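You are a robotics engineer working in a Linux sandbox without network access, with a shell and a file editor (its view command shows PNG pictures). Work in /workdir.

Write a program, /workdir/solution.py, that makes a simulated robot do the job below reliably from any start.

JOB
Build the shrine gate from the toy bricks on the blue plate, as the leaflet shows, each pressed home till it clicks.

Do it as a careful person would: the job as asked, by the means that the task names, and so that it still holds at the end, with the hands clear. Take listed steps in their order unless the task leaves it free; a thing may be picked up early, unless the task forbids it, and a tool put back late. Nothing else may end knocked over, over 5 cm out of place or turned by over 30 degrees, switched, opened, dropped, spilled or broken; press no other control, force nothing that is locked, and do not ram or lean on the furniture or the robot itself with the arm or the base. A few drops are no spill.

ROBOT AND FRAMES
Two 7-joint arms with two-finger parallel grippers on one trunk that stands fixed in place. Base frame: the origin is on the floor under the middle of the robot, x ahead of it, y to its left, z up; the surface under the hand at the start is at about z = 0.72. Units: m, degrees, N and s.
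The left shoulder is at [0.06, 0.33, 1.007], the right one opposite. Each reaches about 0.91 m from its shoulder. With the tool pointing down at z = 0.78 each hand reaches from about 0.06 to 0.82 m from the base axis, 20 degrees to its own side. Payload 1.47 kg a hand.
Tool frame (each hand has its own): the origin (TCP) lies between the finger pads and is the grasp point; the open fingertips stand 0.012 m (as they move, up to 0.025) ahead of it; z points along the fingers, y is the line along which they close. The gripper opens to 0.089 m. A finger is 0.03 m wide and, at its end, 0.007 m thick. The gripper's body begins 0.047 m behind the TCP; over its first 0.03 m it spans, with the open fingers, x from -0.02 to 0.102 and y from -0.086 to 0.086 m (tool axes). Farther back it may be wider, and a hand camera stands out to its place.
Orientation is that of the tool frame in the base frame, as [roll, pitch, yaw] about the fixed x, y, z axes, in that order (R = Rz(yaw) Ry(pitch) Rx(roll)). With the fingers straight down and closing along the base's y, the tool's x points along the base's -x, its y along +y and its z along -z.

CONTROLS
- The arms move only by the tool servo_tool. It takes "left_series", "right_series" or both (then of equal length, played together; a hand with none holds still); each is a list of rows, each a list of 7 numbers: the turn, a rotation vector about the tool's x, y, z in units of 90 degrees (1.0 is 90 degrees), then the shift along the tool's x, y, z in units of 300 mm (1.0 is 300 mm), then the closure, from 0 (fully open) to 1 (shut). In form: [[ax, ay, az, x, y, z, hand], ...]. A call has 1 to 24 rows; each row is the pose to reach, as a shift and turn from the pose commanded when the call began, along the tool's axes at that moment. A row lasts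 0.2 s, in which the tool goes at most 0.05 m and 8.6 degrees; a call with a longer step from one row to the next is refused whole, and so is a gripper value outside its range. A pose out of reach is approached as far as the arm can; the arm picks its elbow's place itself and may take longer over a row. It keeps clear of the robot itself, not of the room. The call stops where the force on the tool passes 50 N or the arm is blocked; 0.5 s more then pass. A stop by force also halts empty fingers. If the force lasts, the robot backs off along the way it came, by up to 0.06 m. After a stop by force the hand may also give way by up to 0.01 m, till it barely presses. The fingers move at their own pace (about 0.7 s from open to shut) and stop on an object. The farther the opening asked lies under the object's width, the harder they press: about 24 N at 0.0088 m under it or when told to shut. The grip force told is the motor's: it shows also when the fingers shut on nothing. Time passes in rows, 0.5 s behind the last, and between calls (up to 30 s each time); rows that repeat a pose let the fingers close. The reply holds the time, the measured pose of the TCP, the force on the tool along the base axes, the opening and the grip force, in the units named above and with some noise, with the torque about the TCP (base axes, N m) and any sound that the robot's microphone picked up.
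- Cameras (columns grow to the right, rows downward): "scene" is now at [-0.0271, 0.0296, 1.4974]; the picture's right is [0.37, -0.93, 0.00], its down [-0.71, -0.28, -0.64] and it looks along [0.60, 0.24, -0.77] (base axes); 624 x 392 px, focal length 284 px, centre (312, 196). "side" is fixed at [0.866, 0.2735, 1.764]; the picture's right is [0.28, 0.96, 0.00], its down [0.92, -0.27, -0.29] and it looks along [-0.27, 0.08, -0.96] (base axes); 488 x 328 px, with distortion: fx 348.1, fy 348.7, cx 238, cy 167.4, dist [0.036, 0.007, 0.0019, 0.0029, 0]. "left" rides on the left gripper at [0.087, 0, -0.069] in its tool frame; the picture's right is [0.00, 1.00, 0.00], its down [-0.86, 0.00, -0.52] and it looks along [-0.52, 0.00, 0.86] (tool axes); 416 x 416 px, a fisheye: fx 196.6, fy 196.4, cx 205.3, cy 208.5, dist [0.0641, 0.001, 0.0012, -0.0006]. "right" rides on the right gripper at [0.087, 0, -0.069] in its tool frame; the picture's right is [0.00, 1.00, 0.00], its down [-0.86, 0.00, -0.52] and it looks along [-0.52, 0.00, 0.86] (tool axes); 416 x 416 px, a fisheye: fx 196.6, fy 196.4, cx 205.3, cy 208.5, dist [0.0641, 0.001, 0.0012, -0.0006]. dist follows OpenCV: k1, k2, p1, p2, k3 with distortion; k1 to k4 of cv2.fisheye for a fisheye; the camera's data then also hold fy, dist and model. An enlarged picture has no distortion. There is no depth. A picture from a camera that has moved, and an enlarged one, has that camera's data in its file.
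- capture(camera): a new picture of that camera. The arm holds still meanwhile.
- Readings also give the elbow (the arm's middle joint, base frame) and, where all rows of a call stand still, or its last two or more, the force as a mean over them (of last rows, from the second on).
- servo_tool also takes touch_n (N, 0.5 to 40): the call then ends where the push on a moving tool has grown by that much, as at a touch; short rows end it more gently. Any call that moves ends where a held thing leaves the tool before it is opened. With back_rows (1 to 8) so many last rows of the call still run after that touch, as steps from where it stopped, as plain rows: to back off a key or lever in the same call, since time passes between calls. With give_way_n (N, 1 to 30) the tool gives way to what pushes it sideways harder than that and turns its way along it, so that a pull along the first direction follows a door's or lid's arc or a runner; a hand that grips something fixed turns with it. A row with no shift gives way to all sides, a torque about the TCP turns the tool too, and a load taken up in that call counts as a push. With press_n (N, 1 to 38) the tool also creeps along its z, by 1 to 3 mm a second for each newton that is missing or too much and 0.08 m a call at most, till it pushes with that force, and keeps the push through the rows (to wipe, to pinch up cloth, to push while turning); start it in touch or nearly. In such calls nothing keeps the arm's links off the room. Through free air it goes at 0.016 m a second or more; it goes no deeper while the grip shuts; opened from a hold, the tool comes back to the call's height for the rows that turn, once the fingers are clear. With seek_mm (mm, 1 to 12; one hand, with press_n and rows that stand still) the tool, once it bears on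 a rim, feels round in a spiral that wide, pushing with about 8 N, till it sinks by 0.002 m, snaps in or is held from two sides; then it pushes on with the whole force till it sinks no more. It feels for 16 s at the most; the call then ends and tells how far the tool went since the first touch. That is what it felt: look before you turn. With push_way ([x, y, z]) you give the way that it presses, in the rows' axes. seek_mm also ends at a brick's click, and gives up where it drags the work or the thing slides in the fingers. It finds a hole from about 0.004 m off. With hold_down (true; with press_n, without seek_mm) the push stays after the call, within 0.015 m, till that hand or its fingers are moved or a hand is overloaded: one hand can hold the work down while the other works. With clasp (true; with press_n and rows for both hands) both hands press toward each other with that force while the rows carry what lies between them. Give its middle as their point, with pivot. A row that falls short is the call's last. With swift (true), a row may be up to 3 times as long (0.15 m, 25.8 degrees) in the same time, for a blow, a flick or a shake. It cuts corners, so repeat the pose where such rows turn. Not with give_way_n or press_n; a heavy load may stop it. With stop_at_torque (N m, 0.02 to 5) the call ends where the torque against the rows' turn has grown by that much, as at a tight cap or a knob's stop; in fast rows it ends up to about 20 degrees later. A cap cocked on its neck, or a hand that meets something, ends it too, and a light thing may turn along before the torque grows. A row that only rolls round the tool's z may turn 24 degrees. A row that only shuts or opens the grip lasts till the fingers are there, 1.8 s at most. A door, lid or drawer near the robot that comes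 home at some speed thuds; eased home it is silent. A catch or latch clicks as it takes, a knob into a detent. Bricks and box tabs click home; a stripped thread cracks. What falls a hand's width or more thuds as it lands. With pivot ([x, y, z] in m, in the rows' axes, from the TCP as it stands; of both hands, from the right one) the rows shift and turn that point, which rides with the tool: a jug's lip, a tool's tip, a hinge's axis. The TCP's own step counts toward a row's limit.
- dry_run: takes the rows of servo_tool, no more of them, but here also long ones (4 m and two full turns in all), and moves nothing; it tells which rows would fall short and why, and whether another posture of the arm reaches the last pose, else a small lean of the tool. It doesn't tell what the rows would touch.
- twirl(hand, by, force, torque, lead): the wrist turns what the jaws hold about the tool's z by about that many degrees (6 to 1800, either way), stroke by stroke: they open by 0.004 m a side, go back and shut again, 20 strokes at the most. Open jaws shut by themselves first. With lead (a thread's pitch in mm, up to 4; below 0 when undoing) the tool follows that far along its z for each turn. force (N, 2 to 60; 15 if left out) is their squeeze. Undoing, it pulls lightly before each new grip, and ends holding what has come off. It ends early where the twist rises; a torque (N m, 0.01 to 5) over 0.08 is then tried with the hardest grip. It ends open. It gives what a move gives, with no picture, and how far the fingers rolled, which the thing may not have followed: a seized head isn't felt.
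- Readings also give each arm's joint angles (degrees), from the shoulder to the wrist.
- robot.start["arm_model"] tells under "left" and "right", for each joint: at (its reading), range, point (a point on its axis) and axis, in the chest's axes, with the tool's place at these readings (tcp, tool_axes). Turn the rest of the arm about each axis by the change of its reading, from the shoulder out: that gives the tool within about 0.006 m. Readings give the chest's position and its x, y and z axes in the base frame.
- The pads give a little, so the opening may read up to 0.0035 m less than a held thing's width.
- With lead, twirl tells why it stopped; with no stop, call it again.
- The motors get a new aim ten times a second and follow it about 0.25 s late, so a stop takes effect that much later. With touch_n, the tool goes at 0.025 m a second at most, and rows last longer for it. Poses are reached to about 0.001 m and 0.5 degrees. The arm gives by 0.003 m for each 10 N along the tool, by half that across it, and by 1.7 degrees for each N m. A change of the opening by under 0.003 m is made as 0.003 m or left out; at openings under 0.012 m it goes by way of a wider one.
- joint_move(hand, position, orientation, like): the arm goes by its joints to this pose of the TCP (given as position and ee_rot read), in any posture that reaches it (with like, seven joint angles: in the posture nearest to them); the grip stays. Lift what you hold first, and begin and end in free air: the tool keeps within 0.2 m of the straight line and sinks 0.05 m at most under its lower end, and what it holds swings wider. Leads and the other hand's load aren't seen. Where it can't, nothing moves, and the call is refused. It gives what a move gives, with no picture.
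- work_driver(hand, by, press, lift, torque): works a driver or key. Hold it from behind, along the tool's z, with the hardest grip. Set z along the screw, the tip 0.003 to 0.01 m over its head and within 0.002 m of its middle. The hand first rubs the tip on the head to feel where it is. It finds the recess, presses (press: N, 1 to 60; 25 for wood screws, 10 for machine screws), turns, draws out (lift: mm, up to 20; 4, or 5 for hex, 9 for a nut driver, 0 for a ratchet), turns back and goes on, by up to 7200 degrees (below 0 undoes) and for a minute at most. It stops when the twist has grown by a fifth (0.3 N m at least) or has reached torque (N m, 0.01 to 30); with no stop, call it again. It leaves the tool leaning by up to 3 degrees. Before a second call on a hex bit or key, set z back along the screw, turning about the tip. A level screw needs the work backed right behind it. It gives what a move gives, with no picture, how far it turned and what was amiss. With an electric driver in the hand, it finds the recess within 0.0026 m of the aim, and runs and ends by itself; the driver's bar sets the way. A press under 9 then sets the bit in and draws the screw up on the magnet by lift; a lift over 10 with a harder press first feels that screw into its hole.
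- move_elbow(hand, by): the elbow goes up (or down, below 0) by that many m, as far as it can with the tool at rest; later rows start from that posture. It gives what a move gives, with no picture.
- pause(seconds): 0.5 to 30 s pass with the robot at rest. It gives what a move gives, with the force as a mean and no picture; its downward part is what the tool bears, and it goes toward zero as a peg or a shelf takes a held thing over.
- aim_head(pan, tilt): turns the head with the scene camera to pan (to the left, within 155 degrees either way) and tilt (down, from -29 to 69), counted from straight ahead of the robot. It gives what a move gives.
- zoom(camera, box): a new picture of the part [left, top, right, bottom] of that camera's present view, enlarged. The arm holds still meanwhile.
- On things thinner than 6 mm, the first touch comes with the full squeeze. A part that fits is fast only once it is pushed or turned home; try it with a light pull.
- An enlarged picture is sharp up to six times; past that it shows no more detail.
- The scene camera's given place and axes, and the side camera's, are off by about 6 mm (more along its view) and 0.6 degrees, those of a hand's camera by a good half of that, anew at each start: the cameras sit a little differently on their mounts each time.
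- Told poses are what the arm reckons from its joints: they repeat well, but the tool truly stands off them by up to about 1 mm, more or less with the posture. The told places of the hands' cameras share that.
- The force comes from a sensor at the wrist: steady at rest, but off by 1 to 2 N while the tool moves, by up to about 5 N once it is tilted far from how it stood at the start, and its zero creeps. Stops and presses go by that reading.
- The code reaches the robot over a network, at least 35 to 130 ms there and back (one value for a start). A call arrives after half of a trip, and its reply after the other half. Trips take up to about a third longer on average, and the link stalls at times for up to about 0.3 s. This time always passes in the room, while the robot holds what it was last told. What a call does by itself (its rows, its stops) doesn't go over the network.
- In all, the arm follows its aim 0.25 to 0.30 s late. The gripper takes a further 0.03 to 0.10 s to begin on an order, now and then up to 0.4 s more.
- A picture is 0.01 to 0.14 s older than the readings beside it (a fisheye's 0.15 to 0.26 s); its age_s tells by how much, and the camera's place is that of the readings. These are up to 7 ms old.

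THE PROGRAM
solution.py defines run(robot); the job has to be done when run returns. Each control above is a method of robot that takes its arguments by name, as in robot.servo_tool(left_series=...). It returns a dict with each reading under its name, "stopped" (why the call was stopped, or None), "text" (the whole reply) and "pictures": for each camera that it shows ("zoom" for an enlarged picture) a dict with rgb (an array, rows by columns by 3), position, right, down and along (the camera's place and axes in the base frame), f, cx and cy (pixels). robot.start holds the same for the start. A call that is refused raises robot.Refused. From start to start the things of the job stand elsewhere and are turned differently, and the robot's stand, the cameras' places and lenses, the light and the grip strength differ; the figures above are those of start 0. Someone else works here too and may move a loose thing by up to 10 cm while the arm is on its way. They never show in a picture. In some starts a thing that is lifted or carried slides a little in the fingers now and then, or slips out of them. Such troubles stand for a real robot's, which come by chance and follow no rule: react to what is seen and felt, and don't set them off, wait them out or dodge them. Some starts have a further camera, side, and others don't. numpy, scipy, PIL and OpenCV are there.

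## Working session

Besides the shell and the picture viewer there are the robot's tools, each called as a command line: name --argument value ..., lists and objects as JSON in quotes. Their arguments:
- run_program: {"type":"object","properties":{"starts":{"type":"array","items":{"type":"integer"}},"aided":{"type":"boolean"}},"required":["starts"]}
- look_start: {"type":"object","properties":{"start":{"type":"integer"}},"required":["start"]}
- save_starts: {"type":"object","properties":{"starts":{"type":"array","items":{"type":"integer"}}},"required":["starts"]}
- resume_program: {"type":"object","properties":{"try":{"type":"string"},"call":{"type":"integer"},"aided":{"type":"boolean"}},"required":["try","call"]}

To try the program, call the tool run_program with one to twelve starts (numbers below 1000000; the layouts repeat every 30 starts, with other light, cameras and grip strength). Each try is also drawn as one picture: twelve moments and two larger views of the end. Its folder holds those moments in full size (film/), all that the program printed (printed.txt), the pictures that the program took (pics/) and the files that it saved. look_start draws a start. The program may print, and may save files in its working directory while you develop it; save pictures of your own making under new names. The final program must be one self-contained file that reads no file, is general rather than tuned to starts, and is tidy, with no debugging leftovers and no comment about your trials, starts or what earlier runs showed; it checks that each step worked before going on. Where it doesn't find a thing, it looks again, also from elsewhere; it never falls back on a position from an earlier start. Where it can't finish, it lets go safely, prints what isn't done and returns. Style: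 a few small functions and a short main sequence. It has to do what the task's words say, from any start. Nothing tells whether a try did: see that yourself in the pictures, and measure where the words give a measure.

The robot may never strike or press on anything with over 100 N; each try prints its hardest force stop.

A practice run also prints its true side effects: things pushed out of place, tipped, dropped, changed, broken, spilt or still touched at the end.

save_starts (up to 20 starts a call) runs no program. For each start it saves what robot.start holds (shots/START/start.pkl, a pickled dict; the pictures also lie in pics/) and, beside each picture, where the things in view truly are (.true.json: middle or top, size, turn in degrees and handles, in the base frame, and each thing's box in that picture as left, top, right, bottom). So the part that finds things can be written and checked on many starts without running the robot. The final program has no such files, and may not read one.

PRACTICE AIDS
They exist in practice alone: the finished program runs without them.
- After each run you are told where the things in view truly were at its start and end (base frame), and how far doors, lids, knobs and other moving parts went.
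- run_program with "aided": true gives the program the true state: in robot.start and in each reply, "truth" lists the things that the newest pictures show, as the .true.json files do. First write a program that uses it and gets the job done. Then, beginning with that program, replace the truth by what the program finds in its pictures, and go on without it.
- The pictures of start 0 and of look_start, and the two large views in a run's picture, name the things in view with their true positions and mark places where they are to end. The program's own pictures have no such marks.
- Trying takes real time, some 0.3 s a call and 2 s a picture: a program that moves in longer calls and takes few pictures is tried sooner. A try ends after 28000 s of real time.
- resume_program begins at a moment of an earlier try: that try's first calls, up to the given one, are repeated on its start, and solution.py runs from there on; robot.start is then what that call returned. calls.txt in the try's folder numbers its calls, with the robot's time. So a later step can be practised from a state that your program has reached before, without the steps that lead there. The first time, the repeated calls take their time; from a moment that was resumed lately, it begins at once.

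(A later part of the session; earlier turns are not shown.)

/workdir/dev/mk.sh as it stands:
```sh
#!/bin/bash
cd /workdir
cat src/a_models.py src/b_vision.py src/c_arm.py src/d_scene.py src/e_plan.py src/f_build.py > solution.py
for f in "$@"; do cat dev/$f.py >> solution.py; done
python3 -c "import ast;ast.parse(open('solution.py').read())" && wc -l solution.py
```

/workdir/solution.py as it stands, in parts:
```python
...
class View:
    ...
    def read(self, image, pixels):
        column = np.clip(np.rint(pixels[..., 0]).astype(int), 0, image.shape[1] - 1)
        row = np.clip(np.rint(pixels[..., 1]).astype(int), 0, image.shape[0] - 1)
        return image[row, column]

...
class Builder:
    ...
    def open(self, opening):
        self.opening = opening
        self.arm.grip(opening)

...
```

```bash
cd /workdir; cat src/b_vision.py; grep -v "^\[.*s\]     " runs/046_start252/dbg.txt | cut -c1-220 | head -50
```

```text
# ---------------------------------------------------------------- vision

COLOURS = ("wood", "blue", "red", "yellow", "black", "grey", "other")


def colour_labels(rgb):
    """Index into COLOURS for each pixel, judged against the table's wood in the same picture."""
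    rgb = cv2.GaussianBlur(rgb, (0, 0), 0.7) + 6
    red, green, blue = rgb.transpose(2, 0, 1)
    wood = (green > 60) & (green < red * 1.02) & (green > red * 0.72) & (blue > green * 0.45) & (blue < green * 0.82)
    table = np.median(rgb[wood], 0) if wood.mean() > 0.02 else np.array([156.0, 136, 90])
    red, light, blue = np.log(rgb / table).transpose(2, 0, 1)
    warm, cold = red - light, blue - light
    tests = [cold > 0.72, warm + 0.45 * cold > 0.27, (cold < -0.26) & (light > -0.8), light < -0.65,
             (cold > 0.3) & (light < 0.12), (cold > 0.25) | (warm < -0.2)]
    return np.select(tests, range(1, len(COLOURS)), 0)


def hidden(points, eye, solids):
    """Which points have one of the convex solids between them and the eye."""
    covered = np.zeros(len(points), bool)
    for planes in solids:
        start = planes[:, :3] @ points.T + planes[:, 3:] + 0.0002
        rate = (planes[:, :3] @ eye + planes[:, 3] + 0.0002)[:, None] - start
        cross = -start / np.where(abs(rate) < 1e-12, 1e-12, rate)
        covered |= np.where(rate < 0, cross, 0).max(0, initial=0) < np.where(rate >= 0, cross, 1).min(0, initial=1)
    return covered


def camera_pose(picture):
    axes = np.array([picture["right"], picture["down"], picture["along"]]).T
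    return pose(picture["position"], Rotation.from_matrix(axes).as_rotvec())


def through_lens(lens, local):
    """Pixels of points given in the camera's frame."""
    if lens.get("model") == "fisheye":
        radius = np.maximum(norm(local[..., :2], axis=-1, keepdims=True), 1e-9)
        angle = np.arctan2(radius, local[..., 2:])
        flat = local[..., :2] / radius * angle * np.polyval([*lens["dist"][::-1], 1], angle ** 2)
    else:
        flat = local[..., :2] / np.maximum(local[..., 2:], 1e-3)
    return flat * (lens["f"], lens.get("fy", lens["f"])) + (lens["cx"], lens["cy"])


class View:
    """A picture of the hand camera, with its corrected pose and the solids that block it."""

    def __init__(self, picture, mount, blockers):
        self.lens, self.blockers, self.tensors = picture, blockers, {}
        self.rgb = np.asarray(picture["rgb"], np.float32)
        self.fisheye = picture.get("model") == "fisheye"
        self.told = camera_pose(picture)
        self.pose = self.told @ mount

    @property
    def eye(self):
        return self.pose[:3, 3]

    def behind(self, solids):
        view = copy.copy(self)
        view.blockers = self.blockers + solids
        return view

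    def project(self, points):
        return through_lens(self.lens, (points - self.eye) @ self.pose[:3, :3])

    def scale(self, point):
        """Pixels per metre at a point."""
        return self.lens["f"] / (norm(point - self.eye) if self.fisheye else (point - self.eye) @ self.pose[:3, 2])

    def sees(self, points, solids=()):
        pixels, size = self.project(points), np.array(self.rgb.shape[1::-1])
        seen = ((pixels > 3) & (pixels < size - 4)).all(1)
        if self.fisheye:
            seen &= norm(pixels - size / 2, axis=1) < 0.52 * size[0]
        seen[seen] = ~hidden(points[seen], self.eye, [*self.blockers, *solids])
        return seen

    def read(self, image, pixels):
        column = np.clip(np.rint(pixels[..., 0]).astype(int), 0, image.shape[1] - 1)
        row = np.clip(np.rint(pixels[..., 1]).astype(int), 0, image.shape[0] - 1)
        return image[row, column]

    def edges(self, model):
        """The visible edge samples of a placed model: their mask, pixels and normals in the picture."""
        seen = self.sees(model.points, model.solids)
        pixels = self.project(model.points[seen])
        along = self.project(model.points[seen] + 1e-4 * model.tangents[seen]) - pixels
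        return seen, pixels, along[:, ::-1] * (1, -1) / np.maximum(norm(along, axis=1, keepdims=True), 1e-9)

    def contrast(self, pixels, normals, blur):
        """How clearly (0 to 1) the picture shows an edge across these normals."""
        blur = max(0.7, round(blur * 2) / 2)
        if blur not in self.tensors:
            smooth = cv2.GaussianBlur(np.sqrt(self.rgb + 10) * 20 * blur, (0, 0), blur)
            down, right = np.gradient(smooth, axis=(0, 1))
            self.tensors[blur] = np.dstack([(right * right).sum(2), (right * down).sum(2), (down * down).sum(2)])
        tensor, (x, y) = self.read(self.tensors[blur], pixels), normals.T
        across = np.maximum(tensor[..., 0] * x * x + 2 * tensor[..., 1] * x * y + tensor[..., 2] * y * y, 0)
        strength = np.maximum(np.sqrt(across) - np.sqrt(abs(tensor[..., 0] + tensor[..., 2] - across)), 0)
        return strength / (strength + 5)

    def nearest_edge(self, pixels, normals, window):
        """Offset along each normal to the best edge within the window, and that edge's strength."""
        offsets = spread(window + 1, 0.5)
        line = pixels[:, None] + normals[:, None] * offsets[:, None]
        side = normals[:, None, ::-1] * (1, -1)
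        profile = sum(cv2.remap(self.rgb, (line + k * side).astype(np.float32), None, cv2.INTER_CUBIC,
                                borderMode=cv2.BORDER_REPLICATE) for k in (-1, 0, 1)) / 3
        slope = norm(profile[:, 2:] - profile[:, :-2], axis=2)
        before, middle, after = slope[:, :-2], slope[:, 1:-1], slope[:, 2:]
        peaks = middle * ((middle >= before) & (middle >= after))
        best = np.arange(len(pixels)), np.argmax(peaks * np.exp(-(offsets[2:-2] / window) ** 2), 1)
        bend = np.minimum(before[best] - 2 * middle[best] + after[best], -1e-6)
        return offsets[2:-2][best[1]] + np.clip((before[best] - after[best]) / bend / 4, -0.25, 0.25), peaks[best]


def search(views, model, guesses, shifts, blur):
    """For each guess the shift that lays the model's edges best on the pictures, best first."""
    found = []
    for guess in guesses:
        placed, total, count = model.at(guess), np.zeros(len(shifts)), 10
        for view in views:
            seen, _, normals = view.edges(placed)
            some = np.arange(seen.sum())[::1 + seen.sum() // 400]
            weights = np.where(model.straight[seen][some], 1, 0.3)
            pixels = view.project(placed.points[seen][some] + shifts[:, None])
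            total += view.contrast(pixels, normals[some], blur * view.scale(guess[:3, 3])) @ weights
            count += weights.sum()
        found.append((total.max() / count, pose(shifts[total.argmax()]) @ guess))
    return [matrix for _, matrix in sorted(found, key=lambda item: -item[0])]


def refine(views, model, start, slack, anchor=None):
    """Fit a pose to the edges. slack: how far it may leave the anchor, in m and rad along its own axes."""
    anchor = start if anchor is None else anchor
    state, slack = vector_of(inv(anchor) @ start), np.array(slack)
    for reach in (0.0014, 0.001, 0.0007, 0.0005, 0.0003):
        sights = [(view, *view.edges(model.at(anchor @ pose(state[:3], state[3:])))) for view in views]
        sights = [(view, model.points[seen], normals) for view, seen, _, normals in sights if seen.any()]
        for _ in range(3):
            poses = [anchor @ pose(s[:3], s[3:]) for s in state + np.r_[np.zeros((1, 6)), np.eye(6) * 1e-5]]
            normal, pull = np.diag(slack ** -2), -state / slack ** 2
            for view, points, normals in sights:
                pixels, *nudged = view.project(np.array([apply(matrix, points) for matrix in poses]))
                window = max(1.5, reach * view.scale(apply(poses[0], points.mean(0))))
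                miss, strength = view.nearest_edge(pixels, normals, window)
                rates = ((nudged - pixels) * normals).sum(2) / 1e-5
                weight = strength ** 2 / (strength ** 2 + 36) / (1 + (miss / (0.35 * window)) ** 2)
                normal, pull = normal + (rates * weight) @ rates.T, pull + rates @ (weight * miss)
            state = state + np.linalg.solve(normal, pull)
    return anchor @ pose(state[:3], state[3:])


def support(views, model, matrix):
    """The share of the model's visible edges that the pictures confirm."""
    placed, hits = model.at(matrix), [np.zeros(10)]
    for view in views:
        seen, pixels, normals = view.edges(placed)
        if seen.any():
            near = max(0.7, 0.00025 * view.scale(placed.points[seen].mean(0)))
            miss, strength = view.nearest_edge(pixels, normals, 2.5 * near)
            hits.append((abs(miss) < near) * strength ** 2 / (strength ** 2 + 25))
    return np.concatenate(hits).mean()


def best_fit(views, model, starts, slack, anchor=None):
    """The best of the fits from several starts, as (support, pose)."""
    fits = [refine(views, model, start, slack, anchor) for start in starts]
    return best_of((support(views, model, fit), fit) for fit in fits)


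def polish(views, model, fit, slack, anchor=None):
    """Fit again from all around, since the rings of the studs allow false fits close to the true one."""
    nudges = np.array([(0, 0), (1, 0), (-1, 0), (0, 1), (0, -1)]) * 0.0013
    return best_fit(views, model, [fit @ level(*nudge, 0) for nudge in nudges], slack, anchor)


ON_TABLE = (0.01, 0.01, 0.0004, 0.15 * DEG, 0.15 * DEG, 10 * DEG)
NEAR = (0.01, 0.01, 0.00001, 0.003 * DEG, 0.003 * DEG, 10 * DEG)
SEEMING = (0.01, 0.01, 0.002, 0.25 * DEG, 0.25 * DEG, 10 * DEG)
FREE = (0.01, 0.01, 0.01, 2 * DEG, 2 * DEG, 10 * DEG)
ANYHOW = (0.005, 0.005, 0.005, 8 * DEG, 8 * DEG, 8 * DEG)


def match_on_table(views, model, guess, reach, turns, slack=ON_TABLE, keep=1):
    """Search coarsely around a level pose, fit the best few turns and return the winner as (support, pose)."""
    steps, guesses = spread(reach, 0.002), [guess @ level(0, 0, 0, turn) for turn in turns]
    return best_fit(views, model, search(views, model, guesses, grid(steps, steps, [0]), 0.001)[:keep], slack)


def match_closely(views, model, guess, reach, turns):
    return polish(views, model, match_on_table(views, model, guess, reach, turns, NEAR)[1], NEAR)


def match_freely(views, model, guess):
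    """Fit a model that seems to be off in every way, as it does to a camera that is not calibrated yet."""
    steps, guesses = spread(0.016, 0.002), [raised(guess, rise) for rise in spread(0.012, 0.003)]
    starts = search(views, model, guesses, grid(steps, steps, [0]), 0.001)[:4]
    return polish(views, model, best_fit(views, model, starts, FREE)[1], FREE)


def match_in_hand(views, model, tool, sink):
    """Fit a model given in the tool's frame. It may have slid in the fingers, but along them only as far as sink."""
    guesses = [tool @ pose(turn=(0, pitch, 0)) for pitch in spread(8 * DEG, 4 * DEG)]
    shifts = grid(spread(0.008, 0.001), [0], spread(sink, 0.001)) @ tool[:3, :3].T
    starts = [tool, *search(views, model, guesses, shifts, 0.0006)[:3]]
    slack = (0.004, 0.001, 0.00001 + sink / 3, 0.03 * DEG, 0.4 * DEG, 0.3 * DEG)
    return polish(views, model, best_fit(views, model, starts, slack, tool)[1], slack, tool)
runs/045_start252 830
[830 0s] ==== STEP 13 black 2x3 slope
[830 0s] PICK black2x3slope(0.676,0.152,z0.737,up[-0.42 -0.   -0.91]) polar [648.37 -16.46 746.74 -29.32  -2.56  -4.39] open 0.042
[837 1706s] pick w 0.0316 [82, 'P84'] cpu 0.7
[843 1720s] put_down [659.95 124.02] polar [648.38 -16.68 796.4   58.9  -17.26  10.3 ] [] cpu 0.6
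[854 1734s] find_base [655.32 361.25 720.  ] 92.6 [67] cpu 8.2
[854 1734s] find_pieces black2x3slope(0.656,0.121,-138) [36, 53] cpu 3.4
[854 1734s] PICK black2x3slope(0.656,0.121,-138) polar [628.95 -19.83 748.67  61.72  -0.    -0.  ] open 0.042
[859 1755s] pick FAILED the black 2x3 slope is not where it was seen [40, 'P41']
Setback: the black 2x3 slope is not where it was seen.
  recover at 859 step 13
[869 1769s] find_base [655.27 361.35 720.  ] 92.6 [64] cpu 8.6
[869 1769s] find_pieces  [43, 55] cpu 3.5
[869 1769s] trace_of black [0.66 0.12 0.73] [] cpu 2.0
[878 1794s] trace_of black [0.66 0.12 0.73] [] cpu 2.3
fallen 878 black2x3slope(0.652,0.117,z0.736,up[-0.43  0.01 -0.9 ]) 69
[878 1794s] add_stray True 69 [] cpu 58.7
[878 1794s] ==== STEP 13 black 2x3 slope
[878 1794s] PICK black2x3slope(0.652,0.117,z0.736,up[-0.43  0.01 -0.9 ]) polar [637.52 -17.95 753.52  57.84 -29.27   9.12] open 0.042
[887 1839s] pick w 0.0316 [65, 'P67'] cpu 0.7
[901 1861s] put_down [682.99 145.  ] polar [618.52 -21.67 783.2   63.62  58.14 -29.07] [] cpu 0.5
[916 1882s] find_base [655.25 361.54 720.  ] 92.6 [64] cpu 5.7
[916 1882s] find_pieces black2x3slope(0.683,0.144,43) [40, 71] cpu 2.0
[916 1882s] PICK black2x3slope(0.683,0.144,43) polar [646.74 -17.07 748.67  59.9    0.     0.  ] open 0.042
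[925 1905s] pick w 0.0316 [81, 'P82'] cpu 0.3
[929 1914s] sight held [ 0.15  0.37  0.61 -0.    0.2   0.06] base [-0.07  0.69  0.    0.    0.    0.05] [75, 'P75', 79, 37, 34, 39, 33, 59, 'P60'] cpu 1.5
[934 1924s] feel_height rise -0.61 [] cpu 0.0
[936 1924s] sight held [-0.25 -0.07  0.   -0.    0.15  0.  ] base [ 0.26 -0.08  0.    0.    0.    0.03] [69, 'P70', 81, 62, 'P63'] cpu 2.5
[942 1934s] press_on True [] cpu 0.0
built
[945 1938s] end; cpu 132
```

```bash
cd /workdir; dev/mk.sh; python3 - <<'EOF'
import ast,re,collections
src=open('solution.py').read(); tree=ast.parse(src)
names=collections.Counter(re.findall(r'[A-Za-z_][A-Za-z_0-9]*',src))
defs=set()
for n in ast.walk(tree):
    if isinstance(n,(ast.FunctionDef,ast.ClassDef)): defs.add(n.name)
    elif isinstance(n,ast.Name) and isinstance(n.ctx,ast.Store): defs.add(n.id)
    elif isinstance(n,ast.Attribute) and isinstance(n.ctx,ast.Store): defs.add(n.attr)
    elif isinstance(n,ast.arg): defs.add(n.arg)
    elif isinstance(n,ast.alias): defs.add(n.name.split('.')[0])
print([d for d in defs if names[d]<2])
print(max(len(l) for l in src.splitlines()), [l for l in src.splitlines() if 'open(' in l and 'self.open' not in l and 'def open' not in l], 'truth' in src)
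EOF
python3 -c "import solution" && cp solution.py dev/solution_v8.py && rm -rf dev/src_v8 && cp -r src dev/src_v8; (cd /workdir; timeout 500 python3 dev/t11.py 2>&1 | cut -c1-150 | tail -30)
```

```text
1418 solution.py
['__add__', 'run', 'numpy']
133 [] False
0  -17 1
1 0:2x2 r718 roll0 p5>660; 0:2x3 r715 roll0 p5>580; 0:2x2 r733 roll0 p10>640 17 2
2 0:2x3 r727 roll2 p0>660; 0:2x8 r395 roll0 p5>460; 0:2x8 r781 roll16 p0>660 64 8
3 0:2x2 r517 roll0 p0>460; 0:2x2 r708 roll0 p5>660; 0:2x2 r727 roll0 p10>660; 0:2x8 r737 roll0 p10>660; 0:2x3 r725 roll2 p10>600 -3 6
4 0:2x4 r555 roll0 p0>600; 0:2x3 r743 roll0 p20>660 -24 2
5 0:2x8 r723 roll0 p10>660; 0:2x2 r745 roll0 p15>600 10 2
6 0:2x2 r728 roll0 p5>660; 0:2x2 r754 roll0 p20>660 66 2
7 0:2x2 r742 roll0 p15>660; 0:2x3 r771 roll0 p25>660; 0:2x8 r433 roll0 p10>460 -28 3
8 0:2x2 r713 roll0 p5>640; 0:2x2 r751 roll0 p15>660 -9 2
9 0:2x2 r510 roll0 p0>660; 0:2x2 r738 roll0 p10>660; 0:2x2 r735 roll0 p10>660; 0:2x3 r733 roll0 p10>580 22 3
10 0:2x8 r746 roll8 p0>660; 0:2x3 r750 roll10 p0>660 11 5
11 0:2x2 r745 roll0 p10>660 -10 1
12 0:2x2 r736 roll0 p10>560; 0:2x8 r743 roll0 p20>600; 0:2x3 r765 roll12 p0>660 40 5
13 0:2x3 r759 roll0 p25>620; 0:2x8 r383 roll0 p10>460 -8 2
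14 0:2x2 r735 roll0 p10>540; 0:2x3 r727 roll2 p5>660 9 2
15 ['0:2x3 r707 roll0 p5>660', '0:2x2 r475 roll0 p5>540', '0:2x2 r611 roll0 p20>580', '0:2x8 r779 roll14 p10>660', '0:2x2 r561 roll0 p25>620', '1:2x2 
16 0:2x2 r737 roll0 p10>660; 0:2x3 r720 roll2 p0>600; 0:2x8 r719 roll2 p0>560 3 7
17 0:2x2 r497 roll0 p0>460; 0:2x2 r493 roll0 p0>520; 0:2x2 r650 roll0 p0>540; 0:2x2 r734 roll0 p10>660; 0:2x8 r755 roll10 p0>660; 0:2x3 r760 roll10 p0
18 0:2x2 r511 roll0 p0>560; 0:2x2 r489 roll0 p0>660; 0:2x8 r745 roll8 p0>660; 0:2x3 r754 roll10 p0>660 36 7
19 0:2x2 r492 roll0 p0>620; 0:2x4 r497 roll0 p0>460; 0:2x3 r725 roll4 p0>660 -10 3
20 0:2x8 r392 roll0 p5>460; 0:2x3 r763 roll8 p10>660 15 3
21 0:2x2 r543 roll0 p0>480; 0:2x2 r755 roll0 p15>660; 0:2x3 r754 roll8 p5>660 22 3
22 0:2x3 r754 roll0 p20>660; 0:2x8 r495 roll0 p5>520; 0:2x8 r765 roll8 p25>660 4 6
23 0:2x3 r777 roll16 p5>620 28 2
24 0:2x4 r546 roll0 p0>620; 0:2x2 r714 roll0 p5>660; 0:2x2 r720 roll0 p5>600; 0:2x2 r732 roll0 p10>660; 0:2x2 r754 roll0 p25>660 -11 4
25 0:2x2 r549 roll0 p0>520; 0:2x3 r735 roll0 p15>660 17 2
26 0:2x2 r720 roll0 p5>660; 0:2x3 r718 roll0 p5>660; 0:2x8 r763 roll12 p0>660 44 6
27 0:2x8 r757 roll0 p20>660; 0:2x3 r759 roll12 p10>660 -9 3
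28 0:2x2 r721 roll0 p5>660; 0:2x3 r725 roll0 p10>660; 0:2x8 r763 roll12 p0>540; 0:2x8 r371 roll0 p30>600 83 8
29 0:2x2 r524 roll0 p0>580; 0:2x2 r749 roll0 p15>660; 0:2x3 r732 roll2 p5>620; 0:2x8 r775 roll0 p25>660 -13 6
```

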